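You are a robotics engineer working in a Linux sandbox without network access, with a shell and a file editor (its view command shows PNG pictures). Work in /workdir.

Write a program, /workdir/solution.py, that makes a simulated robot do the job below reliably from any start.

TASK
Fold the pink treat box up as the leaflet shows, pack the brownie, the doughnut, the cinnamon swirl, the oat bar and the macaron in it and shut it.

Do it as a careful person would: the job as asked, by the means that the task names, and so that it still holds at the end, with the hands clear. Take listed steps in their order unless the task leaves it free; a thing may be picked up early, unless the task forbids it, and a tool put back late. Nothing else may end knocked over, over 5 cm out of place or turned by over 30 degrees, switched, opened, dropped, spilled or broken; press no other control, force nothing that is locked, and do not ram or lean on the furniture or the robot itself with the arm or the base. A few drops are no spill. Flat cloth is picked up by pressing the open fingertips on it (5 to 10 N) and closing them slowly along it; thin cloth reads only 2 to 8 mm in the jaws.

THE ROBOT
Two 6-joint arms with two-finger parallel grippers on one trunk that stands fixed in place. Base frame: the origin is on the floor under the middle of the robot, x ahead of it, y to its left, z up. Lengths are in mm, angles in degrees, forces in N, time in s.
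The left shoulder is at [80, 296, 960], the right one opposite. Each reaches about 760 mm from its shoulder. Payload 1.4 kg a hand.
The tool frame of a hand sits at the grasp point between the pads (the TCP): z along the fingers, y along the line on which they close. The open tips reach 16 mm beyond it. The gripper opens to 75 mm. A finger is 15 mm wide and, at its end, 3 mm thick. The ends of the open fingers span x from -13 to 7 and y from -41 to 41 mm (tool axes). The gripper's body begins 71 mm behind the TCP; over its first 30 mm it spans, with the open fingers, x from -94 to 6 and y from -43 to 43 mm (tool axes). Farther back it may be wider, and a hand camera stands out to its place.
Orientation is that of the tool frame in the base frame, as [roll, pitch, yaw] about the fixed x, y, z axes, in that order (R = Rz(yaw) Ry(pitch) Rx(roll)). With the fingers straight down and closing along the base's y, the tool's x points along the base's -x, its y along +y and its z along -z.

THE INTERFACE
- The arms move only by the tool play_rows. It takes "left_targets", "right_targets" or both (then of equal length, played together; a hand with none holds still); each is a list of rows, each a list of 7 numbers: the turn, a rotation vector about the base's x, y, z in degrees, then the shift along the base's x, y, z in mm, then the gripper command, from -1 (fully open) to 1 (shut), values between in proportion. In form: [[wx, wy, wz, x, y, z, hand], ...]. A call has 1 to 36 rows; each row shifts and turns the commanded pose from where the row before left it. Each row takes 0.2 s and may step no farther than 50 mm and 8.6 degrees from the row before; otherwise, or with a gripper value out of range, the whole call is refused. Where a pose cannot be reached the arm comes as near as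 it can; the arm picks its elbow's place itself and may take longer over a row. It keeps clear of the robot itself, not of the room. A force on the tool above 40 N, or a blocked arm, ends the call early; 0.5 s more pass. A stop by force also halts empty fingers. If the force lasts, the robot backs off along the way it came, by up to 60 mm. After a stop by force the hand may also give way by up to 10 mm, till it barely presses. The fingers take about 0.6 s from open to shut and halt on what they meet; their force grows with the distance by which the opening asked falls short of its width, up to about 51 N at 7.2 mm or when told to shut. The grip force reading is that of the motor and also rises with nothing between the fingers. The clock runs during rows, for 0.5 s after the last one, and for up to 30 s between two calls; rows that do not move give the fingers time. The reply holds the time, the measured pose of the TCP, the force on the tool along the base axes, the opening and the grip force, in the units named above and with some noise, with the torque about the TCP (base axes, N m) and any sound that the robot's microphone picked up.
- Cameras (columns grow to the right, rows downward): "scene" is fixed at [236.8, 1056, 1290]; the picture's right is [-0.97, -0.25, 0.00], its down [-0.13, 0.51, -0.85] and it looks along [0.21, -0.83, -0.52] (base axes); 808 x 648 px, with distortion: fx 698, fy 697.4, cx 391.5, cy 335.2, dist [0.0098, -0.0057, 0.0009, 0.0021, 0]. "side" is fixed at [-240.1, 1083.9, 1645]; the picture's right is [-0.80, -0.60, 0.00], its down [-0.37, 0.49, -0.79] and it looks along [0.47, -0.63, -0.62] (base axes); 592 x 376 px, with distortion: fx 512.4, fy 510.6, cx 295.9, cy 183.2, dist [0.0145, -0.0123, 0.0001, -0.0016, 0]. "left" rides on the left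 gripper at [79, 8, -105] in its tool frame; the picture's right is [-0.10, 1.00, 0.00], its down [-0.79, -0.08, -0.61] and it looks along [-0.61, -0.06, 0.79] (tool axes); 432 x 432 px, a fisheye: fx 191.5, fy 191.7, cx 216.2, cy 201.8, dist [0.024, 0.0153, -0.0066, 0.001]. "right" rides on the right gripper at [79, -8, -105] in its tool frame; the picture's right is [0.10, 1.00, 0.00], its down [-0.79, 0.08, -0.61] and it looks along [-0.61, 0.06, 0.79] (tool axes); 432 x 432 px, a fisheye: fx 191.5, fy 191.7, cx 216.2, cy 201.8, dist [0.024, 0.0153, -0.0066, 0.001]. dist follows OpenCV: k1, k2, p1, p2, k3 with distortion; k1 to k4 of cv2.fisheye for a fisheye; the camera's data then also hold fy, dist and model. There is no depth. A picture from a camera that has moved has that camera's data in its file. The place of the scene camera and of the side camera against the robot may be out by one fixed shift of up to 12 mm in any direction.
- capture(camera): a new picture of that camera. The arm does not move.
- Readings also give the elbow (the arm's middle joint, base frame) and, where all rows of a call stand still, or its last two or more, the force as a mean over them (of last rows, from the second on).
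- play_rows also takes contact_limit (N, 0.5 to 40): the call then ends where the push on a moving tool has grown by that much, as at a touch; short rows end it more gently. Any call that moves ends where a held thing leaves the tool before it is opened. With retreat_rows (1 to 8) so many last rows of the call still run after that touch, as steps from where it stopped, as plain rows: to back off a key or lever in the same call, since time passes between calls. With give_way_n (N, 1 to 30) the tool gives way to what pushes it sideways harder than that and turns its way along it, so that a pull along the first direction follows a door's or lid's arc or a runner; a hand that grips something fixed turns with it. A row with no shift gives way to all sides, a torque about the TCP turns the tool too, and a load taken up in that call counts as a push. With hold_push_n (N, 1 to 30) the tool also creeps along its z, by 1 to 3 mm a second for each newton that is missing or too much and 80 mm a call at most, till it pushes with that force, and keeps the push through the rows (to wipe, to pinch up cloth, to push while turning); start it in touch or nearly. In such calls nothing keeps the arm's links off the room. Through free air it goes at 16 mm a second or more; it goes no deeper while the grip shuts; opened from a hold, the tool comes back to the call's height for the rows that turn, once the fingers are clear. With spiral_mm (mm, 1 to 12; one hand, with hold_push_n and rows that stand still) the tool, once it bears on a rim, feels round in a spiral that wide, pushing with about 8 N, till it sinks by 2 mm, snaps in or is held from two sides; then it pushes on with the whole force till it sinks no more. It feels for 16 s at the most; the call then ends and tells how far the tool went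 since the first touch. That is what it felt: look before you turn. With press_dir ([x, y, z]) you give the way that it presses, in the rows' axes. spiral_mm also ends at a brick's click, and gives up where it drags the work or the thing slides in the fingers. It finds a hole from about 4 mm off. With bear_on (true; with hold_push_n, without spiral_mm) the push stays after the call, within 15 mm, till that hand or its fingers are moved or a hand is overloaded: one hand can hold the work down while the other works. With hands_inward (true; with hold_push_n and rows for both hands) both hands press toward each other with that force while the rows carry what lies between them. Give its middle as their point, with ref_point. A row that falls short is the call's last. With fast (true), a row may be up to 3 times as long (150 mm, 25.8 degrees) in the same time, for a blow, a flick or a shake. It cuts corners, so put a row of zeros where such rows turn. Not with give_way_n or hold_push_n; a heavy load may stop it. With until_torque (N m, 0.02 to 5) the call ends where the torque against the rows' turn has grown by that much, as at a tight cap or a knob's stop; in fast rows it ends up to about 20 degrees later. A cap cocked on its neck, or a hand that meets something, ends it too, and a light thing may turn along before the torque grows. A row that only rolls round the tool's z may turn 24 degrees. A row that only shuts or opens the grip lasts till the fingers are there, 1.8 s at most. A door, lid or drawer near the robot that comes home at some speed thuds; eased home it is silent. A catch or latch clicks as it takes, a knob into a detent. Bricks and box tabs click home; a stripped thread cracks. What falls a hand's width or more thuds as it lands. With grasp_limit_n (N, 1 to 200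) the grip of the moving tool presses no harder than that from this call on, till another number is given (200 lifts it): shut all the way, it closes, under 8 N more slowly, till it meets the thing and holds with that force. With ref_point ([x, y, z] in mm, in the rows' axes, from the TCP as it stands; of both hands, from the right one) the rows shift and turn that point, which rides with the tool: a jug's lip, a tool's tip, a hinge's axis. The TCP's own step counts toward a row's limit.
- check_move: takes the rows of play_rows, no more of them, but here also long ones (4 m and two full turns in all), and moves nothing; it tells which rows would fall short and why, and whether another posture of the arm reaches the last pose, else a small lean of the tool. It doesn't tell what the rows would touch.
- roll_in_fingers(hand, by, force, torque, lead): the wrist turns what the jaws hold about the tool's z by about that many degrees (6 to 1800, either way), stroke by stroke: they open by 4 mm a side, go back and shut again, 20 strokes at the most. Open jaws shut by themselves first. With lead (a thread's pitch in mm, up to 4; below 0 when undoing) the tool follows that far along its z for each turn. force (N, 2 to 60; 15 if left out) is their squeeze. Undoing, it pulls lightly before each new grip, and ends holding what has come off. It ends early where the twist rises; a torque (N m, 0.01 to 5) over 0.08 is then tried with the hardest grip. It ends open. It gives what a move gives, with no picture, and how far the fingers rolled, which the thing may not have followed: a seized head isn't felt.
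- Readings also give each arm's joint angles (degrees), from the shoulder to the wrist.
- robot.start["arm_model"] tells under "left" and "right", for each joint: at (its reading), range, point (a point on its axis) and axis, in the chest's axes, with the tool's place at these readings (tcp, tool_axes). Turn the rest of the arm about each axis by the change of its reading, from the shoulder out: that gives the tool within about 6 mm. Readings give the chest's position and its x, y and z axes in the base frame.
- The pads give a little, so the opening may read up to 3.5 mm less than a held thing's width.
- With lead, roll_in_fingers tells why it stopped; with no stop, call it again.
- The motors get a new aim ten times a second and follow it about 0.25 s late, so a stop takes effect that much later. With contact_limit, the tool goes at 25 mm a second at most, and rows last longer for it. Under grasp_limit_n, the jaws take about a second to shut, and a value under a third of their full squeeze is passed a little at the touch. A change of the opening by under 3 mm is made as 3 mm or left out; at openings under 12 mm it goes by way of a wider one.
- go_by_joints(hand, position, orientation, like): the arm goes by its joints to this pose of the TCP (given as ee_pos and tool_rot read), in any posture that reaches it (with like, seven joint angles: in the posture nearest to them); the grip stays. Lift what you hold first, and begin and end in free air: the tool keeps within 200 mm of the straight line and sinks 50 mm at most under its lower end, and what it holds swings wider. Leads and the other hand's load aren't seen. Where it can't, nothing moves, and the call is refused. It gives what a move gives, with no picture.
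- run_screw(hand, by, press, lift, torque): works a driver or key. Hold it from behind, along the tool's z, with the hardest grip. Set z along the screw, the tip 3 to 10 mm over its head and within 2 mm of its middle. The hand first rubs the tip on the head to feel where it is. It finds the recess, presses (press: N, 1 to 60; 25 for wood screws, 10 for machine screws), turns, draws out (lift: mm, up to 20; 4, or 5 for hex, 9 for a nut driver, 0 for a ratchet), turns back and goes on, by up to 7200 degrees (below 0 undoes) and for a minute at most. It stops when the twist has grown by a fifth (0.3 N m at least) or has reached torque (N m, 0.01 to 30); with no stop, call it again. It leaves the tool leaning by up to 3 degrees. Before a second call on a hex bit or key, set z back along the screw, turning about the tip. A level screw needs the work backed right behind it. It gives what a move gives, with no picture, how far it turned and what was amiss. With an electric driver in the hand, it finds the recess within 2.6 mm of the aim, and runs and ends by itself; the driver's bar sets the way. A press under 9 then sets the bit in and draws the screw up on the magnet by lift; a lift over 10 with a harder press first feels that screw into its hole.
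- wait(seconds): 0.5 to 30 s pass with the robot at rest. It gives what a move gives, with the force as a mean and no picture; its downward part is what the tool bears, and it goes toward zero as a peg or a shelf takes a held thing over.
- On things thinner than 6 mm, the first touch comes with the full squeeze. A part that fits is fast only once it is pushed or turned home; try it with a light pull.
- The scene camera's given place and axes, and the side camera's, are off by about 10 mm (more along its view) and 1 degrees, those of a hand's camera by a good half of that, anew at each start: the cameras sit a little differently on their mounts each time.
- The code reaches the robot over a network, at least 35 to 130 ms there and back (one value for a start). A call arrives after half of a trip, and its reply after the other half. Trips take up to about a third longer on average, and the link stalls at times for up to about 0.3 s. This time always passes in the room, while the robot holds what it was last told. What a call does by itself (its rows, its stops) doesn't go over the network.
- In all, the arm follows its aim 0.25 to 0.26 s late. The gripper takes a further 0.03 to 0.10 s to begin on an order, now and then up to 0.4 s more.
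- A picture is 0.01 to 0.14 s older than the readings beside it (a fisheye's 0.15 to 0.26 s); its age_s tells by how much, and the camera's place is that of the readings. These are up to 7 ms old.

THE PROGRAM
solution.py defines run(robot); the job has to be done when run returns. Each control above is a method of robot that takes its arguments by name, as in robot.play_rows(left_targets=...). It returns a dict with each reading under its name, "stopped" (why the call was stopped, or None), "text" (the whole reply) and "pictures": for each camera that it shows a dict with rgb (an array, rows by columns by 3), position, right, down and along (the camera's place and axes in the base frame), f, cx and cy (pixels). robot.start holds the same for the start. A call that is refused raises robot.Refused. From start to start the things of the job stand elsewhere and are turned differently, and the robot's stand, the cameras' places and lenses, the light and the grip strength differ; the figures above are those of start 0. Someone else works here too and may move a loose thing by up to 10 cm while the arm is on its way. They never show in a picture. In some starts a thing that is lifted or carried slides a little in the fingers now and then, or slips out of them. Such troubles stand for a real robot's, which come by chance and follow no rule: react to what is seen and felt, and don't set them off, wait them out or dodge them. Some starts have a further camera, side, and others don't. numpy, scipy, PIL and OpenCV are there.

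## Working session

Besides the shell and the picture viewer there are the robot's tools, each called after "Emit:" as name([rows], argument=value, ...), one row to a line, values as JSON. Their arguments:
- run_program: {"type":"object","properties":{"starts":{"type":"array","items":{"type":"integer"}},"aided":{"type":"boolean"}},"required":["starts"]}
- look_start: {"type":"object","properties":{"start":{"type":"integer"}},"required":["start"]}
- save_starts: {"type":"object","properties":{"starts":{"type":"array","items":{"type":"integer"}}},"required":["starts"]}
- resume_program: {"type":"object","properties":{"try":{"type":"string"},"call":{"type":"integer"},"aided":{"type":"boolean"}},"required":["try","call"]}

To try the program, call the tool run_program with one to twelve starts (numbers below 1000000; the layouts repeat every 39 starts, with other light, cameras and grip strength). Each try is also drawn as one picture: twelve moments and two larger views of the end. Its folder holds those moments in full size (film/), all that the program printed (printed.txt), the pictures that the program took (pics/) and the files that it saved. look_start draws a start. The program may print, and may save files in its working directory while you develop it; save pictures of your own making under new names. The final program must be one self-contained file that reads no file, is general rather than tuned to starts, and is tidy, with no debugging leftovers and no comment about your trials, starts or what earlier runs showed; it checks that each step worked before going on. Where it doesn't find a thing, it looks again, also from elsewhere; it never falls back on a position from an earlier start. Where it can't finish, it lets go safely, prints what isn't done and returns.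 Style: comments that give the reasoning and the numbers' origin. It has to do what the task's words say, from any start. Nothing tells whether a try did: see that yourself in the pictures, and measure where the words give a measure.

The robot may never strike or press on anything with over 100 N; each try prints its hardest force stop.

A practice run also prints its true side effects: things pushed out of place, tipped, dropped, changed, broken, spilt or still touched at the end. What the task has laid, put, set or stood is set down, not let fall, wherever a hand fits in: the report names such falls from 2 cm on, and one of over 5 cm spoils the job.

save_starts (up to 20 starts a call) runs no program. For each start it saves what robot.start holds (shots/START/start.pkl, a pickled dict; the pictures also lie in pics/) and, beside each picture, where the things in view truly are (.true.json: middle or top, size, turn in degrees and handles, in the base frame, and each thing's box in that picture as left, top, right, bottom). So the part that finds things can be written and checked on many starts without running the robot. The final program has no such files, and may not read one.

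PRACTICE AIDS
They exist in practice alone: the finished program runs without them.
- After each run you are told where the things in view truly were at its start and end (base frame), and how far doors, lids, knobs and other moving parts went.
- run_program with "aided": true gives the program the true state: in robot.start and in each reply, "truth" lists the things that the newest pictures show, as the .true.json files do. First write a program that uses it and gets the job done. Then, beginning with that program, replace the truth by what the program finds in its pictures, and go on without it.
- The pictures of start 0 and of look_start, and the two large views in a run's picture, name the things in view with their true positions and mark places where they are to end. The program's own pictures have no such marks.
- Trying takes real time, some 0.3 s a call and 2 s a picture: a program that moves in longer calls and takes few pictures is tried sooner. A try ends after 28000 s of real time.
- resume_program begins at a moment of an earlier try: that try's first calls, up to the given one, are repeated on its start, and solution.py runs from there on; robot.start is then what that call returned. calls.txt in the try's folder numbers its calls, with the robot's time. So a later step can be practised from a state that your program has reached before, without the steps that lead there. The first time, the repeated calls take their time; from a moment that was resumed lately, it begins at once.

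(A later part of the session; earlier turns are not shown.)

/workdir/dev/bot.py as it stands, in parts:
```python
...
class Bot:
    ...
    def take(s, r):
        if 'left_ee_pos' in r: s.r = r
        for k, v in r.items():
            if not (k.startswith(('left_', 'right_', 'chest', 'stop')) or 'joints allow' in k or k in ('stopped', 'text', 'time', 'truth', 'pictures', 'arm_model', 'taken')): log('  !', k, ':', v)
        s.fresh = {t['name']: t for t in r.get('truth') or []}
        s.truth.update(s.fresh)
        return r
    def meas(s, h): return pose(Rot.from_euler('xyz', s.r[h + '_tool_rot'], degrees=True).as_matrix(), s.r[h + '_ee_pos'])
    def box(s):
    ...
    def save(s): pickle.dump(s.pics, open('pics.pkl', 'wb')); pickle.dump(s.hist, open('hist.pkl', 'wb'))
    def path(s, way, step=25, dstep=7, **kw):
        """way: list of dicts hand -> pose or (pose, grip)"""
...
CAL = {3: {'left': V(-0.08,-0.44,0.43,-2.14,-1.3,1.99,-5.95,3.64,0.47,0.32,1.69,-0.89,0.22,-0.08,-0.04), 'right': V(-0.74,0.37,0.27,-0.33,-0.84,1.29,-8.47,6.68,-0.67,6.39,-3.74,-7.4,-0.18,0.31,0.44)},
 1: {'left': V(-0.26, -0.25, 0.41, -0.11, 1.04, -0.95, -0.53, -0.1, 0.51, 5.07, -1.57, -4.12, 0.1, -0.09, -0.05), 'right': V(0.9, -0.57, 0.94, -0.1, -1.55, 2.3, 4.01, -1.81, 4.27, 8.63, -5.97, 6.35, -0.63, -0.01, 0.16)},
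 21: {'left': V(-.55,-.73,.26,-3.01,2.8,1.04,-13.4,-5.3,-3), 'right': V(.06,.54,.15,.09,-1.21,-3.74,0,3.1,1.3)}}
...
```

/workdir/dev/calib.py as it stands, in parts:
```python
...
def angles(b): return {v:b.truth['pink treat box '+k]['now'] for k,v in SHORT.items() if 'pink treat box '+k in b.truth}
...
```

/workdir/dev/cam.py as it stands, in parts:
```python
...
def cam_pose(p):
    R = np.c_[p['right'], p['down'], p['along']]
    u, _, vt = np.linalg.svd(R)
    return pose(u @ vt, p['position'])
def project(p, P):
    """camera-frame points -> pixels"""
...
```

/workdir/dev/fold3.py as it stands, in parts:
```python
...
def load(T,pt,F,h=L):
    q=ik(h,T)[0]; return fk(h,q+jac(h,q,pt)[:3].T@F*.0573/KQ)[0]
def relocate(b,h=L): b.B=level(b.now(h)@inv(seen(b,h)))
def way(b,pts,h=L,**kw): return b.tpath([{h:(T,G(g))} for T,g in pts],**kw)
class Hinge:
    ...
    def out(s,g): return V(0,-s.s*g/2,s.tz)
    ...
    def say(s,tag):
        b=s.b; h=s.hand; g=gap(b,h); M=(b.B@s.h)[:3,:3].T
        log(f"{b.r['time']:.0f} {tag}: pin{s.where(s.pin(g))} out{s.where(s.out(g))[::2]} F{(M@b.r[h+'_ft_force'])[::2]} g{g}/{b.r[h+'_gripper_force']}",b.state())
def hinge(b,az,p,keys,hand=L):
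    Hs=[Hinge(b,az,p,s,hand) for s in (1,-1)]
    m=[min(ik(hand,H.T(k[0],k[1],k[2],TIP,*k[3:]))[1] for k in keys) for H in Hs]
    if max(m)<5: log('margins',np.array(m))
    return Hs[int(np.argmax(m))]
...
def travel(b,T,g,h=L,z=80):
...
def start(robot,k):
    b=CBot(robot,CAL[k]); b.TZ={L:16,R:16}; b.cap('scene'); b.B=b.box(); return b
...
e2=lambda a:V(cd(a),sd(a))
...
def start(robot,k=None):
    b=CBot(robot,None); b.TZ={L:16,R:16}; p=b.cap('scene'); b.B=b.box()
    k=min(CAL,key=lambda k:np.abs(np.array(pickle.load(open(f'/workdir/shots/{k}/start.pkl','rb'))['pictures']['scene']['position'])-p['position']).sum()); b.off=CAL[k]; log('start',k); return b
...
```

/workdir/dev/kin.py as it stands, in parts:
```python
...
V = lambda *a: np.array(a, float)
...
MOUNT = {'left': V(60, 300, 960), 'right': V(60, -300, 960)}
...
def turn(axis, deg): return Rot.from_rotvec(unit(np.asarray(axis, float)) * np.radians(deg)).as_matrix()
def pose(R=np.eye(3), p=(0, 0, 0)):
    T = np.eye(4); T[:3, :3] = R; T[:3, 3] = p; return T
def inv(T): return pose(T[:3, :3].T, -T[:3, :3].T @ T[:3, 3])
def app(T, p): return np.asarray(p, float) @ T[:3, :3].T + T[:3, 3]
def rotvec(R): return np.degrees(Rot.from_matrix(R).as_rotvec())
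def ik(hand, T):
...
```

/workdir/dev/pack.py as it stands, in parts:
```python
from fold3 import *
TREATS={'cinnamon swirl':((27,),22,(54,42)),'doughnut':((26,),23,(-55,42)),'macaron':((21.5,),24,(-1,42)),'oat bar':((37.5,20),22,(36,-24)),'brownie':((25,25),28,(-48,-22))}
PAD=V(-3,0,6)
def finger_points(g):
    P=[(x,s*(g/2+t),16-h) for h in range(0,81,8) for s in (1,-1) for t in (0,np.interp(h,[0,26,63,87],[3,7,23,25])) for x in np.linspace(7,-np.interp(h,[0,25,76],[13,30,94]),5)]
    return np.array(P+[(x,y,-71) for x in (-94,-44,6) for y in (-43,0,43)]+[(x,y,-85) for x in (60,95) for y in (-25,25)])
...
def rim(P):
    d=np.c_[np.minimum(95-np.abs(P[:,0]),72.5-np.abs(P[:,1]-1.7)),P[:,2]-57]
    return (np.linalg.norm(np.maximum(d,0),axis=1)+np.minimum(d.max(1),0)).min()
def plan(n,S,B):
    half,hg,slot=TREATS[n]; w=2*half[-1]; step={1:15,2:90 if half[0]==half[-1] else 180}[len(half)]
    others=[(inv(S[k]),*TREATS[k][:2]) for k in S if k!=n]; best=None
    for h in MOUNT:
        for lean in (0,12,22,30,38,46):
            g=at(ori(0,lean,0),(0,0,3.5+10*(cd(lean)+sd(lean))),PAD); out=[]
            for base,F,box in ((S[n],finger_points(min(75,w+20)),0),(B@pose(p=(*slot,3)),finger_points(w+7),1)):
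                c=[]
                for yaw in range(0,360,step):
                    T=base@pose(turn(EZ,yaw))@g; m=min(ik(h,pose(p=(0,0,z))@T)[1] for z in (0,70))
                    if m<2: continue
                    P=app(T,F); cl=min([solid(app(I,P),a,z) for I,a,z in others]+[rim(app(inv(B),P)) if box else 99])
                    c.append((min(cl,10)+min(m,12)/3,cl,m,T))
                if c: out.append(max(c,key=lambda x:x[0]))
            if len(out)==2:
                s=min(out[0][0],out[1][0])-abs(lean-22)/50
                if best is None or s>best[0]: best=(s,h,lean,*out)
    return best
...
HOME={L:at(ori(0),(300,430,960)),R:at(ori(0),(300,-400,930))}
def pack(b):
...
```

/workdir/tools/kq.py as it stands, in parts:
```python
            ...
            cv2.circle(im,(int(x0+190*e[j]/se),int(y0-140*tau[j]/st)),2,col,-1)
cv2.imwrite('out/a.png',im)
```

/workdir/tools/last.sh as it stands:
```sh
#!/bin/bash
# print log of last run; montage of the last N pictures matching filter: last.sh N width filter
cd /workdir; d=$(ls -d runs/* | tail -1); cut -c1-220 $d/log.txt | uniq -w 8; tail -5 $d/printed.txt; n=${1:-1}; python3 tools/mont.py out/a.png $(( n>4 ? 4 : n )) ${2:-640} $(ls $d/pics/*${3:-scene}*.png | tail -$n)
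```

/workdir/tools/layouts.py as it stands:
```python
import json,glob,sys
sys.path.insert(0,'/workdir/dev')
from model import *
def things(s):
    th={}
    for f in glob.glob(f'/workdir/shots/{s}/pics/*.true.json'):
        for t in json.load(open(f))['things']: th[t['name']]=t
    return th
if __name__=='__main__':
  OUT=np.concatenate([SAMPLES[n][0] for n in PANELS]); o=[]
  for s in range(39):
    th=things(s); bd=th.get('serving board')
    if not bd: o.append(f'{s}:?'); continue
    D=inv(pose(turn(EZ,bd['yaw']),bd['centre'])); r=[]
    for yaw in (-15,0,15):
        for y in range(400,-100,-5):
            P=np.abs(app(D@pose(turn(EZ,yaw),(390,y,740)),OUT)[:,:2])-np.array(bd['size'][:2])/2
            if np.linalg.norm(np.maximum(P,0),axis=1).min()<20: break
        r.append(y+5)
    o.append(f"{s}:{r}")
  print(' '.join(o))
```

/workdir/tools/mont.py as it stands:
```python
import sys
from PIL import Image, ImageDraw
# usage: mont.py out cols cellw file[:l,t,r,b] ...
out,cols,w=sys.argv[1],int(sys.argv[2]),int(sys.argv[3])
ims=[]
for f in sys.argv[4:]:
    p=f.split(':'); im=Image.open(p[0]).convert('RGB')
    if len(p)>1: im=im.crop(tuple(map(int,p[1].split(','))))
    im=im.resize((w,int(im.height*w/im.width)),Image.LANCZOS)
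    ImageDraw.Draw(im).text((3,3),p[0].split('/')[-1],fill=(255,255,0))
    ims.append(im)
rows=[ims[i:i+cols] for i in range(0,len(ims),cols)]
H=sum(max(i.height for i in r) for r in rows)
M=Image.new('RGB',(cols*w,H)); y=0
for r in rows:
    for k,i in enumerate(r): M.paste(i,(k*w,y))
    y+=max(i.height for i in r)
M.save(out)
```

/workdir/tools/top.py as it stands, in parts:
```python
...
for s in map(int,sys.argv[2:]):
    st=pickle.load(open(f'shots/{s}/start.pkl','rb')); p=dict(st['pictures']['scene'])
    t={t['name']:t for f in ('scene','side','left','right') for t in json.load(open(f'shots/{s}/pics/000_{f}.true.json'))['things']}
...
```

```bash
cd /workdir
cat runs/066_start33/calls.txt | tail -5; python3 - <<'E'
import sys,pickle,json; sys.path.insert(0,'/workdir/dev'); sys.path.insert(0,'/workdir/tools')
from model import *
from bot import CAL
from layouts import things
# side views of the hands, resampled in the tool's own planes
ims=[]
for s in range(39):
    st=pickle.load(open(f'shots/{s}/start.pkl','rb')); p=dict(st['pictures']['scene']); C=cam_pose(p)
    for h in MOUNT:
        T=pose(Rot.from_euler('xyz',st[h+'_tool_rot'],degrees=True).as_matrix(),st[h+'_ee_pos']); e=app(inv(T),C[:3,3]); uv=project(p,app(inv(C)@T,V(-40,0,-50)))
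        if 60<uv[0]<p['rgb'].shape[1]-60 and 60<uv[1]<p['rgb'].shape[0]-60:
            sc=p['f']/np.linalg.norm(e); r=int(90*sc); im=cv2.resize(cv2.getRectSubPix(p['rgb'],(2*r,2*r),tuple(map(float,uv))),(440,440),interpolation=cv2.INTER_CUBIC)
            im=(255*(im/255.)**.5).astype(np.uint8)
            for P in [(7,y,16) for y in (-38,38)]+[(-13,y,16) for y in (-38,38)]+[(x,y,-71) for x in (6,-94) for y in (-43,43)]:
                q=(project(p,app(inv(C)@T,V(*P)))-uv)*220/r+220; cv2.circle(im,tuple(map(int,q)),2,(255,0,0),-1)
            cv2.putText(im,f'{s}{h[0]} {e.round()}',(3,15),0,.5,(255,255,0),1); ims.append((sc,im))
ims=[i for _,i in sorted(ims,key=lambda x:-x[0])[:8]]
save('out/a.png',np.vstack([np.hstack(ims[:4]),np.hstack(ims[4:])]))
E
```

```text
311 630.4 s play_rows
312 630.5 s capture
313 630.6 s capture
314 632.3 s play_rows
315 632.3 s capture
```

View /workdir/out/a.png

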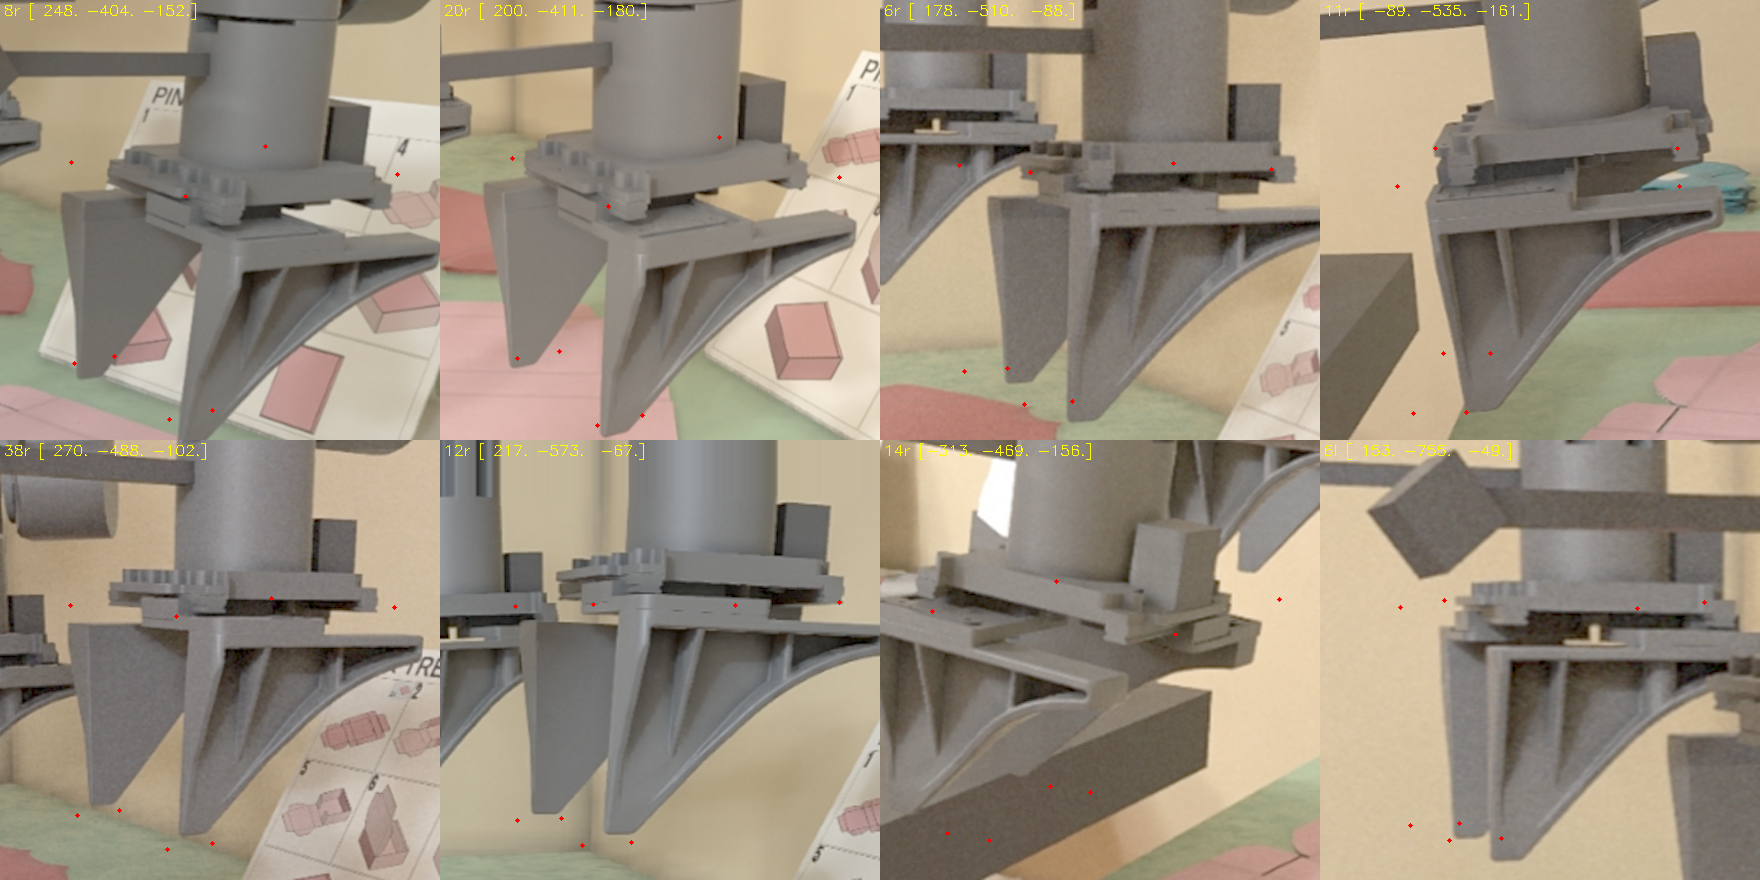

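```bash
cd /workdir && python3 - <<'E'
s=open('dev/pack.py').read()
s=s.replace("np.interp(h,[0,26,63,87],[3,7,23,25])","np.interp(h,[0,26,45,70],[3,7,13,22])").replace("np.interp(h,[0,25,76],[13,30,94])","np.interp(h,[0,25,45,60,70],[12,26,42,62,94])")
s=s.replace("(54,42)","(52,38)").replace("(-55,42)","(-53,38)").replace("(-1,42)","(-1,44)").replace("(36,-24)","(34,-22)").replace("(-48,-22)","(-45,-22)")
s=s.replace("rim(app(inv(B),P)) if","rim(app(inv(B),P))+3 if").replace("abs(lean-22)/50","abs(lean-22)/10-3*(h==L)")
s=s.replace("    last=L\n","    last=L; travel(b,HOME[R],75,R,130)\n")
open('dev/pack.py','w').write(s)
E
cat > solution.py <<'E'
import sys; sys.path.insert(0,'/workdir/dev')
from pack import *
def run(robot):
    b=start(robot); b.strict=1; pack(b)
    b.cap('scene'); b.save()
E
```

```text
(no output)
```

Emit:
resume_program(try="066_start33", call=312, aided=true)

```text
start 33: the program ran to its end; ended at 713 s after 45 calls; force stops 0; side effects: none; picture: runs/067_start33/film.png
truly, at the start (base frame, mm): pink treat box middle [400.0, 278.0, 741.0], turned 7.0 degrees; brownie middle [222.0, -67.0, 766.0], turned -76.0 degrees; pink treat box inside top [400.0, 280.0, 743.0], turned 7.0 degrees; doughnut middle [305.0, -51.0, 763.0], turned -80.0 degrees; cinnamon swirl middle [389.0, -36.0, 763.0], turned -40.0 degrees; oat bar middle [263.0, -164.0, 763.0], turned 7.0 degrees; macaron middle [381.0, -142.0, 764.0], turned -80.0 degrees; pink treat box left front ear middle [292.0, 158.0, 741.0], turned to -0.0 degrees (shut 90.0, open 0.0); pink treat box wall top middle [418.0, 143.0, 741.0], turned to -0.0 degrees (shut 90.0, open 0.0); pink treat box front wall middle [414.0, 173.0, 741.0], turned to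 -0.0 degrees (shut 90.0, open 0.0); pink treat box inner wall middle [421.0, 114.0, 741.0], turned to -0.0 degrees (shut 90.0, open 0.0); pink treat box left side middle [278.0, 262.0, 741.0], turned to 0.0 degrees (shut 90.0, open 0.0); serving board middle [313.0, -106.0, 746.0], turned -80.0 degrees; pink treat box right front ear middle [536.0, 189.0, 741.0], turned to -0.0 degrees (shut 90.0, open 0.0); pink treat box left back ear middle [265.0, 366.0, 741.0], turned to 0.0 degrees (shut 90.0, open 0.0); pink treat box back wall middle [387.0, 383.0, 741.0], turned to -0.0 degrees (shut 90.0, open 0.0)
truly, at the end (base frame, mm): pink treat box middle [379.0, 134.0, 741.0], turned -1.0 degrees; brownie middle [222.0, -67.0, 766.0], turned -76.0 degrees; pink treat box inside top [379.0, 136.0, 743.0], turned -1.0 degrees; doughnut middle [324.0, 163.0, 754.0], turned 73.0 degrees; cinnamon swirl middle [425.0, 173.0, 754.0], turned 31.0 degrees; oat bar middle [263.0, -164.0, 763.0], turned 7.0 degrees; macaron middle [370.0, 179.0, 755.0], turned 15.0 degrees; serving board middle [313.0, -106.0, 746.0], turned -80.0 degrees; pink treat box lid flap middle [384.0, 377.0, 852.0], turned to 103.0 degrees (shut 90.0, open 0.0); pink treat box left lid wing middle [293.0, 322.0, 820.0], turned to 96.3 degrees (shut 90.0, open 0.0); pink treat box lid middle [383.0, 326.0, 801.0], turned to -0.5 degrees (shut 90.0, open 0.0); pink treat box front wall middle [377.0, 55.0, 768.0], turned to 89.8 degrees (shut 90.0, open 0.0); pink treat box wall top middle [377.0, 59.0, 796.0], turned to 72.6 degrees (shut 90.0, open 0.0); pink treat box inner wall middle [377.0, 62.0, 770.0], turned to 106.3 degrees (shut 90.0, open 0.0); pink treat box right lid wing middle [477.0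, 317.0, 820.0], turned to 83.2 degrees (shut 90.0, open 0.0); pink treat box right front ear middle [445.0, 57.0, 769.0], turned to 89.6 degrees (shut 90.0, open 0.0)
truly, parts that move: pink treat box left front ear turns from 90 (shut) to 0 (open) degrees: -0 at the start, -0 to 89.6 on the way, 89.6 at the end; pink treat box wall top turns from 90 (shut) to 0 (open) degrees: -0 at the start, -0 to 77.5 on the way, 72.6 at the end; pink treat box front wall turns from 90 (shut) to 0 (open) degrees: -0 at the start, -0 to 90.5 on the way, 89.8 at the end; pink treat box inner wall turns from 90 (shut) to 0 (open) degrees: -0 at the start, -0 to 106.3 on the way, 106.3 at the end; pink treat box left side turns from 90 (shut) to 0 (open) degrees: 0 at the start, 0 to 88.7 on the way, 88.5 at the end; pink treat box right front ear turns from 90 (shut) to 0 (open) degrees: -0 at the start, -0 to 90 on the way, 89.6 at the end; pink treat box left back ear turns from 90 (shut) to 0 (open) degrees: 0 at the start, 0 to 87.9 on the way, 85.1 at the end; pink treat box back wall turns from 90 (shut) to 0 (open) degrees: -0 at the start, -0 to 69.1 on the way, 28.1 at the end
```

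```bash
cd /workdir && tools/last.sh 12 432 right | sed -E 's/ (FW|WT|IW|LFE|RFE|LBE|RBE|LS|RS)=[0-9]+//g'
```

```text
start 33
== cinnamon swirl right 46 [10.2 25.4  3.1 35.5]
grip: aim[-0.  -0.  17.6] is[ 0.4  0.8 17.3] F[-0.1 -0.5  0.5] g49.4/5.7N box 382,135,741,0,t0 FL=103 LW=96 
over: aim[52.  37.9 88.7] is[51.9 37.  89.6] F[1.  1.8 0.2] g49.4/5.5N box 382,135,741,0,t0 BW=28 
down: aim[52.  38.  19.6] is[52.9 40.2 24.6] F[-0.5  0.6  3.9] g49.4/5.4N box 379,134,741,-1,t0 BW=28 
cinnamon swirl [45.3 39.8 14. ] 31.0
== doughnut right 22 [12.3 17.5  2.7  9.4]
grip: aim[ 0.   0.  16.5] is[-0.2  0.6 16.9] F[ 0.  -0.2  0.1] g44.1/2.7N box 379,134,741,-1,t0 FL=103 LW=96 
over: aim[-53.   38.   87.5] is[-51.6  37.   88.1] F[-3.6 -5.  -0.8] g44.1/3.2N box 379,134,741,-1,t0 BW=28 FL=103 
down: aim[-53.   38.   18.5] is[-52.   37.   20.6] F[-1.2 -1.4  2.5] g44.1/2.9N box 379,134,741,-1,t0 BW=28 
doughnut [-50.5  30.1  14. ] 74.0
== macaron right 30 [37.8 17.4 -4.  13.8]
grip: aim[ 0.   0.  17.1] is[ 0.3 -1.2 16.3] F[-0.3  0.2 -0. ] g40.3/8.4N box 379,134,741,-1,t0 LID=-0 FL=103 LW=96 RW=83 
over: aim[-1.  44.  88.1] is[-0.6 42.9 90.2] F[0.3 2.  1. ] g40.3/8.8N box 379,134,741,-1,t0 BW=28 
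down: aim[-1.  44.  19.2] is[-1.1 44.1 23.2] F[0.2 0.9 5.7] g40.5/6.9N box 379,134,741,-1,t0 BW=28 
macaron [-9.8 44.8 15. ] 15.0
== oat bar right 22 [37.6 23.   7.1  7.4]
  ! right hand out of reach, approached as far as the arm can : row 4 (row 4: the arm would meet the robot's body; short by 5.0 mm and 0.0 degrees)
STOP 
box 379,134,741,-1,t0 LID=-0 FL=103 LW=96 RW=83
```

```bash
cd /workdir && tail -4 runs/067_start33/calls.txt; cp out/a.png out/b.png; python3 - <<'E'
s=open('dev/pack.py').read()
s=s.replace("if m<2: continue","if m<2 or app(T,[(79,0,-105),(-44,0,-166)])[:,0].min()<185: continue")
s=s.replace("        s,h,lean,","        if S[n][2,3]<748: continue\n        s,h,lean,")
s=s.replace("    last=L; travel(b,HOME[R],75,R,130)\n","    last=R\n")
s+='''
def shut(b):
    H=hinge(b,90,(0,79),[(-20,150,70),(-20,10,180),(25,-30,150),(0,-130,56)]); A=angles(b); log('== shut')
    def corner(bw,lid): return V(0,1.5)+53.2*e2(bw)+149.3*e2(bw+lid)+1.5*e2(bw+lid-90)
    def T(bw,lid,phi,d,off=0): return H.T(phi,*(corner(bw,lid)-d*e2(phi+90)+(np.interp(d,[0,26,45,70],[3,7,13,22])+off)*e2(phi)),TIP)
    bw=A['BW']; travel(b,T(bw,0,-15,40,15),0,L,190); relocate(b)
    for X in np.linspace(0,1,12).reshape(3,4): way(b,[(T(bw+(90-bw)*k,0,-15,40-22*k),0) for k in X],step=15); H.say('raise')
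    b.cap('scene')
    way(b,[(T(90,0,phi,18),0) for phi in np.linspace(-15,25,7)]); H.say('wedge')
    for X in np.linspace(0,1,12).reshape(4,3): way(b,[(T(90,45*k,25,18+30*k),0) for k in X],step=15); H.say('break'); b.cap(L)
    b.cap('scene')
    for lid in (50,55,60,65,70,75,80,85,90,92):
        k=(lid-45)/45; way(b,[(H.T(25-25*k,*(V(0,54.7)+(100+25*k)*e2(90+lid)+3*e2(lid)),TIP),0)],step=8); H.say(f'lid {lid}')
        if b.r['left_ft_force'][2]>12: break
    b.cap('scene'); b.cap(L); b.take(b.robot.wait(seconds=3))
    b.by(L,(0,0,15)); H.say('up'); b.by(L,(0,0,60)); H.say('up'); b.cap('scene'); b.cap(L)
'''
open('dev/pack.py','w').write(s)
E
cat > solution.py <<'E'
import sys; sys.path.insert(0,'/workdir/dev')
from pack import *
def run(robot):
    b=start(robot); b.strict=1; pack(b); b.cap('scene'); b.cap(L); b.B=b.box(); shut(b)
    b.cap('scene'); b.save()
E
```

```text
354 711.1 s play_rows
355 711.2 s capture
356 712.5 s play_rows
357 712.6 s capture
```

View /workdir/out/b.png

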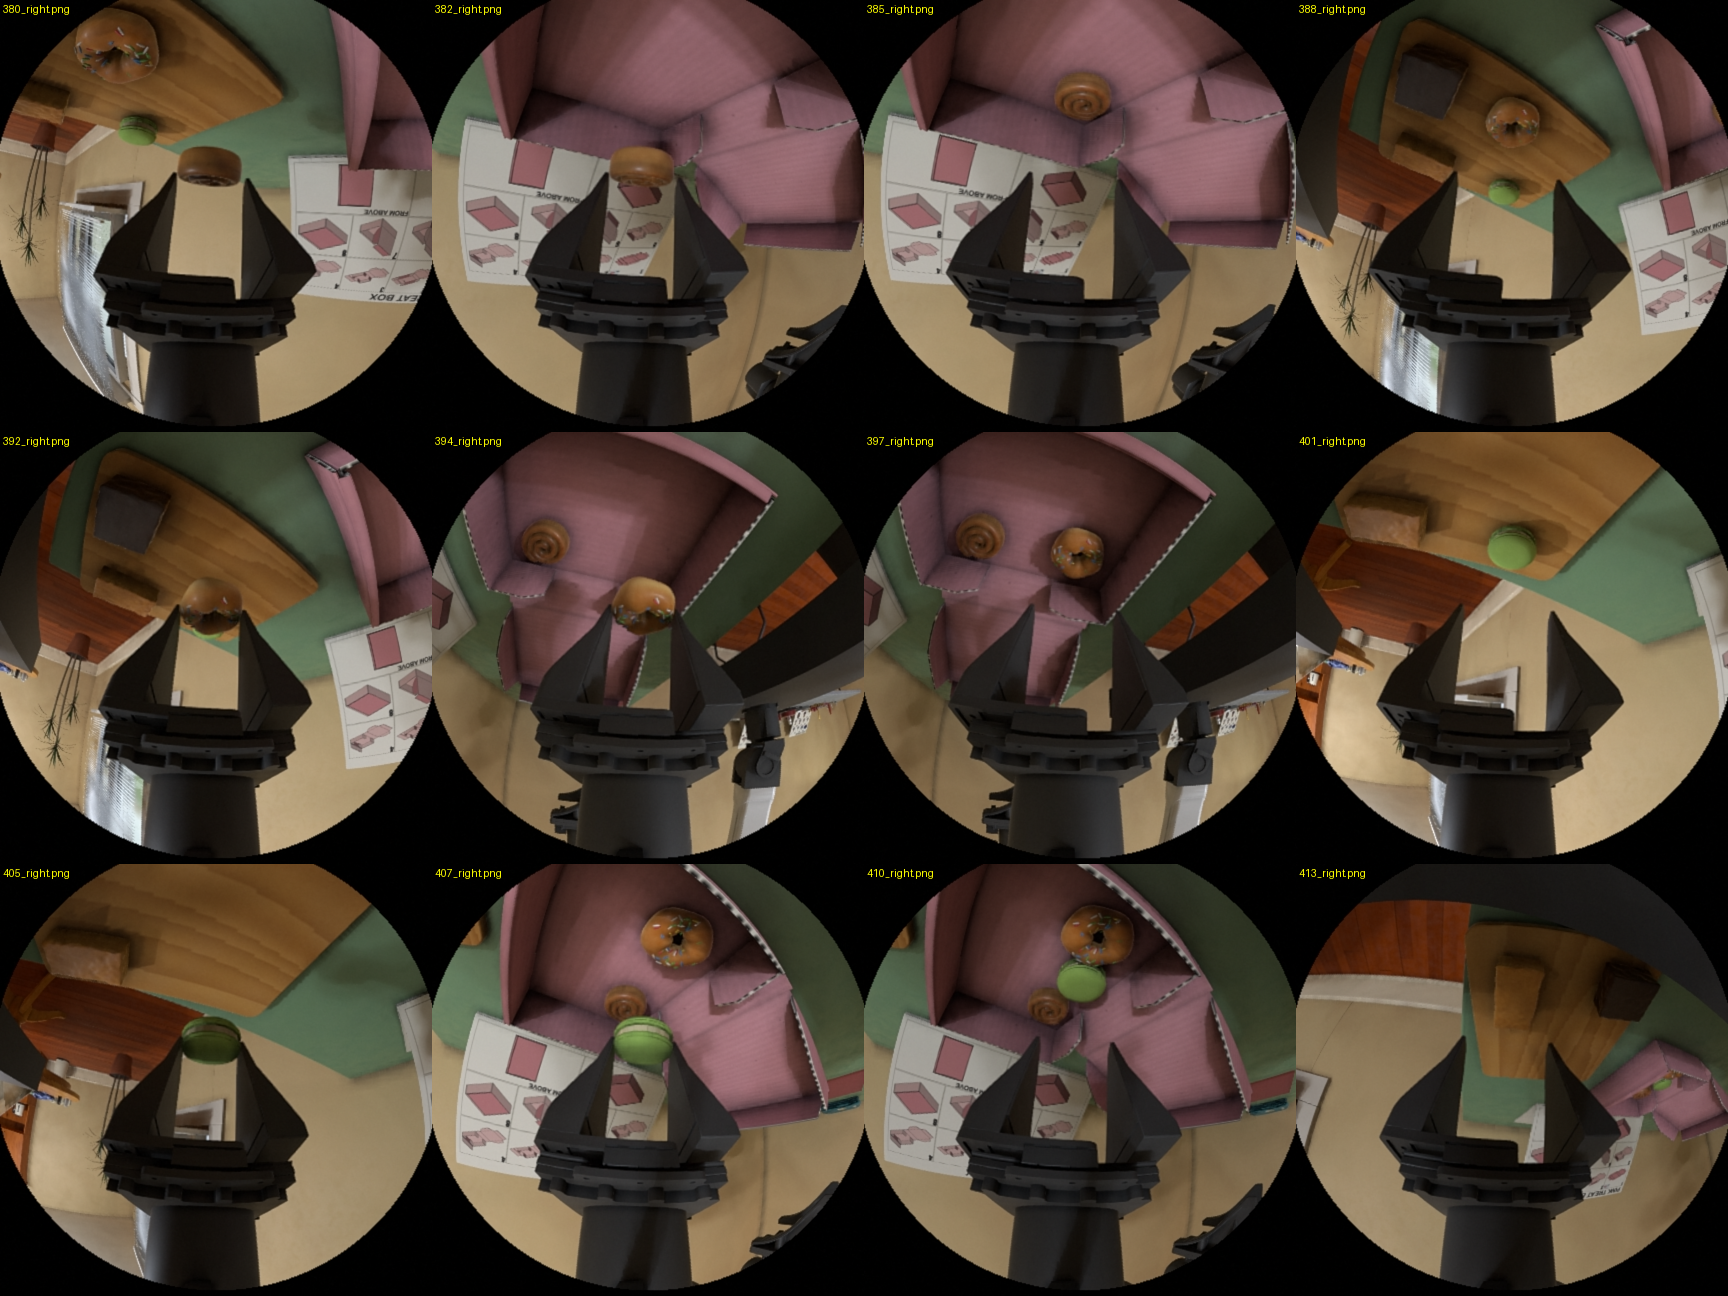

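Emit:
resume_program(try="067_start33", call=355, aided=true)

```text
start 33: the program ran to its end; ended at 753 s after 24 calls; force stops 0; side effects: none; picture: runs/068_start33/film.png
truly, at the start (base frame, mm): pink treat box middle [400.0, 278.0, 741.0], turned 7.0 degrees; brownie middle [222.0, -67.0, 766.0], turned -76.0 degrees; pink treat box inside top [400.0, 280.0, 743.0], turned 7.0 degrees; doughnut middle [305.0, -51.0, 763.0], turned -80.0 degrees; cinnamon swirl middle [389.0, -36.0, 763.0], turned -40.0 degrees; oat bar middle [263.0, -164.0, 763.0], turned 7.0 degrees; macaron middle [381.0, -142.0, 764.0], turned -80.0 degrees; pink treat box left front ear middle [292.0, 158.0, 741.0], turned to -0.0 degrees (shut 90.0, open 0.0); pink treat box wall top middle [418.0, 143.0, 741.0], turned to -0.0 degrees (shut 90.0, open 0.0); pink treat box front wall middle [414.0, 173.0, 741.0], turned to -0.0 degrees (shut 90.0, open 0.0); pink treat box inner wall middle [421.0, 114.0, 741.0], turned to -0.0 degrees (shut 90.0, open 0.0); pink treat box left side middle [278.0, 262.0, 741.0], turned to 0.0 degrees (shut 90.0, open 0.0); serving board middle [313.0, -106.0, 746.0], turned -80.0 degrees; pink treat box right front ear middle [536.0, 189.0, 741.0], turned to -0.0 degrees (shut 90.0, open 0.0); pink treat box left back ear middle [265.0, 366.0, 741.0], turned to 0.0 degrees (shut 90.0, open 0.0); pink treat box back wall middle [387.0, 383.0, 741.0], turned to -0.0 degrees (shut 90.0, open 0.0)
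truly, at the end (base frame, mm): pink treat box middle [379.0, 134.0, 741.0], turned -1.0 degrees; brownie middle [222.0, -67.0, 766.0], turned -76.0 degrees; pink treat box inside top [379.0, 136.0, 743.0], turned -1.0 degrees; doughnut middle [324.0, 163.0, 754.0], turned 73.0 degrees; cinnamon swirl middle [425.0, 173.0, 754.0], turned 31.0 degrees; oat bar middle [420.0, 112.0, 754.0], turned 179.0 degrees; macaron middle [370.0, 179.0, 755.0], turned 15.0 degrees; serving board middle [313.0, -106.0, 746.0], turned -80.0 degrees; pink treat box lid flap middle [384.0, 377.0, 852.0], turned to 103.0 degrees (shut 90.0, open 0.0); pink treat box left front ear middle [309.0, 60.0, 769.0], turned to 89.6 degrees (shut 90.0, open 0.0); pink treat box left lid wing middle [293.0, 322.0, 820.0], turned to 96.3 degrees (shut 90.0, open 0.0); pink treat box wall top middle [377.0, 59.0, 796.0], turned to 72.6 degrees (shut 90.0, open 0.0); pink treat box front wall middle [377.0, 55.0, 768.0], turned to 89.8 degrees (shut 90.0, open 0.0); pink treat box inner wall middle [377.0, 62.0, 770.0], turned to 106.3 degrees (shut 90.0, open 0.0); pink treat box lid middle [383.0, 326.0, 801.0], turned to -0.5 degrees (shut 90.0, open 0.0); pink treat box left side middle [281.0, 137.0, 768.0], turned to 88.5 degrees (shut 90.0, open 0.0)
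truly, parts that move: pink treat box left front ear turns from 90 (shut) to 0 (open) degrees: -0 at the start, -0 to 89.6 on the way, 89.6 at the end; pink treat box wall top turns from 90 (shut) to 0 (open) degrees: -0 at the start, -0 to 72.6 on the way, 72.6 at the end; pink treat box front wall turns from 90 (shut) to 0 (open) degrees: -0 at the start, -0 to 89.8 on the way, 89.8 at the end; pink treat box inner wall turns from 90 (shut) to 0 (open) degrees: -0 at the start, -0 to 106.3 on the way, 106.3 at the end; pink treat box left side turns from 90 (shut) to 0 (open) degrees: 0 at the start, 0 to 88.7 on the way, 88.5 at the end; pink treat box right front ear turns from 90 (shut) to 0 (open) degrees: -0 at the start, -0 to 89.6 on the way, 89.6 at the end; pink treat box left back ear turns from 90 (shut) to 0 (open) degrees: 0 at the start, 0 to 85.1 on the way, 85.1 at the end; pink treat box back wall turns from 90 (shut) to 0 (open) degrees: -0 at the start, -0 to 28.3 on the way, 28.1 at the end
```

```bash
cd /workdir
tools/last.sh 6 600 | sed -E 's/ (FW|IW|LFE|RFE|LBE|RBE)=[0-9]+//g'
```

```text
start 33
== oat bar left 12 [40.4  5.   6.1 47.2]
grip: aim[ 0.   0.  15.4] is[-0.6  0.2 16.4] F[0.1 0.2 0.9] g38.4/5.3N box 379,134,741,-1,t0 WT=73 LS=88 RS=89 
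over: aim[ 34.  -22.   86.4] is[ 32.3 -22.8  84.9] F[-0.5 -0.3 -2.3] g38.4/5.2N box 379,134,741,-1,t0 WT=73 LS=88 RS=89 BW=28 
down: aim[ 34.  -22.   17.4] is[ 32.7 -23.5  18.1] F[-0.3  0.8  0.3] g38.4/5.3N box 379,134,741,-1,t0 WT=73 LS=88 RS=89 BW=28 
oat bar [ 41.4 -21.3  14. ] 179.0
== brownie right 12 [99.  42.4  9.2 17.8]
  ! right hand out of reach, approached as far as the arm can : row 2 (row 2: the arm would meet the robot's body; short by 11.0 mm and 0.0 degrees)
STOP 
box 379,134,741,-1,t0 WT=73 LS=88 LID=-0 FL=103 LW=96
```

```bash
cd /workdir && tail -3 runs/068_start33/calls.txt; cat > solution.py <<'E'
import sys; sys.path.insert(0,'/workdir/dev')
from pack import *
def run(robot):
    b=Bot(robot); rng=np.random.default_rng(0); out=[]
    while len(out)<260:
        h=R if len(out)%4 else L; sg=-1 if h==R else 1
        y=sg*rng.uniform(-30,420); z=rng.uniform(742,860); az=np.degrees(np.arctan2(y-MOUNT[h][1],230)); yaw=az+rng.uniform(-105,105)
        M=turn(EZ,yaw)@ori(0,rng.choice([0,0,12,22,30,-15]),rng.choice([0,0,0,90]))
        A=at(M,(400,y,z)); Z=at(M,(150,y,z))
        if ik(h,A)[1]<3: continue
        c=b.cmd[h]; r0=np.r_[rotvec(M@c[:3,:3].T),A[:3,3]-c[:3,3]]
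        rows=[[*map(float,r0/4),-1]]*4+[[0,0,0,-10,0,0,-1]]*25
        r=robot.check_move(**{h+'_targets':rows}); out.append((h,A,r['text']))
        if len(out)<4: log(r['text'][:700])
    pickle.dump(out,open('guard.pkl','wb'))
E
```

```text
377 752.0 s capture
378 752.9 s play_rows
379 753.0 s capture
```

Emit:
run_program(starts=[33], aided=true)

```text
start 33: the program ran to its end; ended at 15 s after 260 calls; force stops 0; side effects: none; picture: runs/069_start33/film.png
truly, at the start (base frame, mm): pink treat box middle [400.0, 278.0, 741.0], turned 7.0 degrees; brownie middle [222.0, -67.0, 766.0], turned -76.0 degrees; pink treat box inside top [400.0, 280.0, 743.0], turned 7.0 degrees; doughnut middle [305.0, -51.0, 763.0], turned -80.0 degrees; cinnamon swirl middle [389.0, -36.0, 763.0], turned -40.0 degrees; oat bar middle [263.0, -164.0, 763.0], turned 7.0 degrees; macaron middle [381.0, -142.0, 764.0], turned -80.0 degrees; pink treat box left front ear middle [292.0, 158.0, 741.0], turned to -0.0 degrees (shut 90.0, open 0.0); pink treat box wall top middle [418.0, 143.0, 741.0], turned to -0.0 degrees (shut 90.0, open 0.0); pink treat box front wall middle [414.0, 173.0, 741.0], turned to -0.0 degrees (shut 90.0, open 0.0); pink treat box inner wall middle [421.0, 114.0, 741.0], turned to -0.0 degrees (shut 90.0, open 0.0); pink treat box left side middle [278.0, 262.0, 741.0], turned to 0.0 degrees (shut 90.0, open 0.0); serving board middle [313.0, -106.0, 746.0], turned -80.0 degrees; pink treat box right front ear middle [536.0, 189.0, 741.0], turned to -0.0 degrees (shut 90.0, open 0.0); pink treat box left back ear middle [265.0, 366.0, 741.0], turned to 0.0 degrees (shut 90.0, open 0.0); pink treat box back wall middle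 [387.0, 383.0, 741.0], turned to -0.0 degrees (shut 90.0, open 0.0)
truly, at the end (base frame, mm): pink treat box middle [400.0, 278.0, 741.0], turned 7.0 degrees; brownie middle [222.0, -67.0, 766.0], turned -76.0 degrees; pink treat box inside top [400.0, 280.0, 743.0], turned 7.0 degrees; doughnut middle [305.0, -51.0, 763.0], turned -80.0 degrees; cinnamon swirl middle [389.0, -36.0, 763.0], turned -40.0 degrees; oat bar middle [263.0, -164.0, 763.0], turned 7.0 degrees; macaron middle [381.0, -142.0, 764.0], turned -80.0 degrees; pink treat box left front ear middle [292.0, 158.0, 741.0], turned to -0.0 degrees (shut 90.0, open 0.0); pink treat box wall top middle [418.0, 143.0, 741.0], turned to -0.0 degrees (shut 90.0, open 0.0); pink treat box front wall middle [414.0, 173.0, 741.0], turned to -0.0 degrees (shut 90.0, open 0.0); pink treat box inner wall middle [421.0, 114.0, 741.0], turned to -0.0 degrees (shut 90.0, open 0.0); pink treat box left side middle [278.0, 262.0, 741.0], turned to 0.0 degrees (shut 90.0, open 0.0); serving board middle [313.0, -106.0, 746.0], turned -80.0 degrees; pink treat box right front ear middle [536.0, 189.0, 741.0], turned to -0.0 degrees (shut 90.0, open 0.0); pink treat box left back ear middle [265.0, 366.0, 741.0], turned to 0.0 degrees (shut 90.0, open 0.0); pink treat box back wall middle [387.0, 383.0, 741.0], turned to -0.0 degrees (shut 90.0, open 0.0)
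truly, parts that move: pink treat box left front ear turns from 90 (shut) to 0 (open) degrees: -0 at the start, -0 to -0 on the way, -0 at the end; pink treat box wall top turns from 90 (shut) to 0 (open) degrees: -0 at the start, -0 to -0 on the way, -0 at the end; pink treat box front wall turns from 90 (shut) to 0 (open) degrees: -0 at the start, -0 to -0 on the way, -0 at the end; pink treat box inner wall turns from 90 (shut) to 0 (open) degrees: -0 at the start, -0 to -0 on the way, -0 at the end; pink treat box left side turns from 90 (shut) to 0 (open) degrees: 0 at the start, 0 to 0 on the way, 0 at the end; pink treat box right front ear turns from 90 (shut) to 0 (open) degrees: -0 at the start, -0 to -0 on the way, -0 at the end; pink treat box left back ear turns from 90 (shut) to 0 (open) degrees: 0 at the start, 0 to 0 on the way, 0 at the end; pink treat box back wall turns from 90 (shut) to 0 (open) degrees: -0 at the start, -0 to -0 on the way, -0 at the end
```

```bash
cd /workdir && cat $(ls -d runs/* | tail -1)/log.txt
```

```text
left hand would fall short: row 20, 21, 22, 23, 24, 25, 26, 27, 28, 29 (row 20: the arm would meet the robot's body; short by 11.0 mm and 0.0 degrees; no clear posture reaches the last pose from here)
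right hand would fall short: row 27, 28, 29 (row 27: the arm would meet the robot's body; short by 10.0 mm and 0.0 degrees; no clear posture reaches the last pose from here)
right hand would fall short: row 24, 25, 26, 27, 28, 29 (row 24: the arm would meet the robot's body; short by 7.0 mm and 0.0 degrees; no clear posture reaches the last pose from here; it does with the tool turned by [-20.0, 20.0, 11.0] degrees about the base axes)
```

```bash
cd /workdir && cat > tools/fitbody.py <<'E'
import sys,pickle,re; sys.path.insert(0,'/workdir/dev')
from kin import *
from scipy.optimize import least_squares
D=[]; other=0
for h,A,t in pickle.load(open('/workdir/runs/069_start33/guard.pkl','rb')):
    m=re.search(r"\(row (\d+): ([^;]*); short by ([\d.]+) mm",t)
    if not m or int(m[1])<5 or 'body' not in m[2]: other+=1; continue
    T=pose(p=(-10*(int(m[1])-4)+min(10,float(m[3])),0,0))@A; D.append((h,T))
print(len(D),other)
PT=np.array([(79,0,-105),(-44,0,-166),(0,55,-60),(0,-55,-60),(-85,50,-60),(-85,-50,-60)],float)
P=np.array([app(T,PT+np.r_[[[0,8*(1 if h=='left' else -1),0]],np.zeros((5,3))]) for h,T in D])
def dist(x):
    d=np.stack([P[...,0]-x[0],np.abs(P[...,1])-x[1],np.abs(P[...,2]-x[2])-x[3]],-1)
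    beam=np.linalg.norm(np.maximum(d,0),axis=-1)+np.minimum(d.max(-1),0)
    base=np.hypot(np.hypot(P[...,0]-60,np.abs(P[...,1])-300),np.maximum(0,np.abs(P[...,2]-950)-50))-x[4]
    return np.minimum(beam,base)-V(x[5],x[6],x[7],x[7],x[8],x[8])
x0=V(120,360,860,30,50,30,50,20,20)
r=least_squares(lambda x:np.r_[dist(x).min(1),(x-x0)/30],x0,loss='soft_l1',f_scale=2)
d=dist(r.x); print(r.x,np.percentile(d.min(1),[0,5,25,50,75,95,100]),np.bincount(d.argmin(1)))
for i in np.argsort(-d.min(1))[:8]: print(D[i][0],D[i][1][:3,3],ik(*D[i])[0],P[i,0],d[i])
E
python3 tools/fitbody.py
```

```text
230 30
[130.4 424.1 814.7  41.7  58.3  28.7  53.   44.6  46.6] [-18.3 -10.   -2.8  -0.1   4.6  29.3  42.5] [61  0 77 62 24  6]
right [199.2 -63.1 852.2] [ 46.1  16.2 119.4  43.5  22.    2.3] [ 174.9 -151.6  946.6] [ 71.8 154.5  42.5  79.1  86.7 134.1]
left [200.  147.4 875.1] [-35.2 -10.4 138.6  51.8   0.  -90.6] [148.6  86.9 980.1] [ 96.3  94.8  37.7  94.6  51.9 130.8]
right [304.1  -4.9 757.9] [ 52.6  34.2 114.6  15.  -15.1  41.9] [194.  -29.7 825.7] [ 34.8 115.7  98.6 115.1 175.3 190.3]
right [312.2 -65.7 797.9] [ 49.6  21.4 124.9  18.8 -26.3  58.9] [192.6 -46.5 849.3] [ 33.4 121.8 120.2  95.7 191.6 169.6]
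left [198.2 170.6 852.2] [-33.1   3.1 133.4  55.1   3.2 -74.6] [148.  108.  956.6] [ 73.  120.8  32.8  74.9  79.1 131.1]
right [ 270.2 -359.8  763.7] [-12.4   6.6 156.6  -1.  -13.2  35.5] [ 191.7 -278.6  831.5] [ 32.6  90.  122.9  38.5 167.6  91.4]
right [206.1 -57.9 870.5] [ 55.3   1.4 128.4  37.2  17.9 -52.9] [ 252.7 -160.7  938.2] [118.4 149.4  32.1 107.4  55.4  98.1]
right [ 273.  -314.2  780.1] [  0.5   1.7 155.2   8.  -16.2  45.9] [ 191.  -236.5  847.8] [ 31.9  87.3 123.3  42.2 171.2  97.5]
```

```bash
cd /workdir && cat >> tools/fitbody.py <<'E'
import cv2
im=np.full((900,1500,3),255,np.uint8)
for k,(o,pts) in enumerate(((0,P[:,0]),(500,P[np.arange(len(P)),2+P[:,2:,0].argmin(1)]),(1000,P[:,1]))):
    for x in range(100,330,50): cv2.line(im,(o+(x-90)*2,0),(o+(x-90)*2,900),(200,200,200)); cv2.putText(im,str(x),(o+(x-90)*2,20),0,.5,(0,0,0))
    for z in range(750,1100,50): cv2.line(im,(o,int((1100-z)*2.5)),(o+480,int((1100-z)*2.5)),(200,200,200)); cv2.putText(im,str(z),(o,int((1100-z)*2.5)),0,.5,(0,0,0))
    for p in pts: cv2.circle(im,(int(o+(p[0]-90)*2),int((1100-p[2])*2.5)),3,(0,0,255) if abs(p[1])<130 else (0,160,0) if abs(p[1])<370 else (255,0,0),-1)
cv2.imwrite('/workdir/out/a.png',im)
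E
python3 tools/fitbody.py >/dev/null
```

```text
(no output)
```

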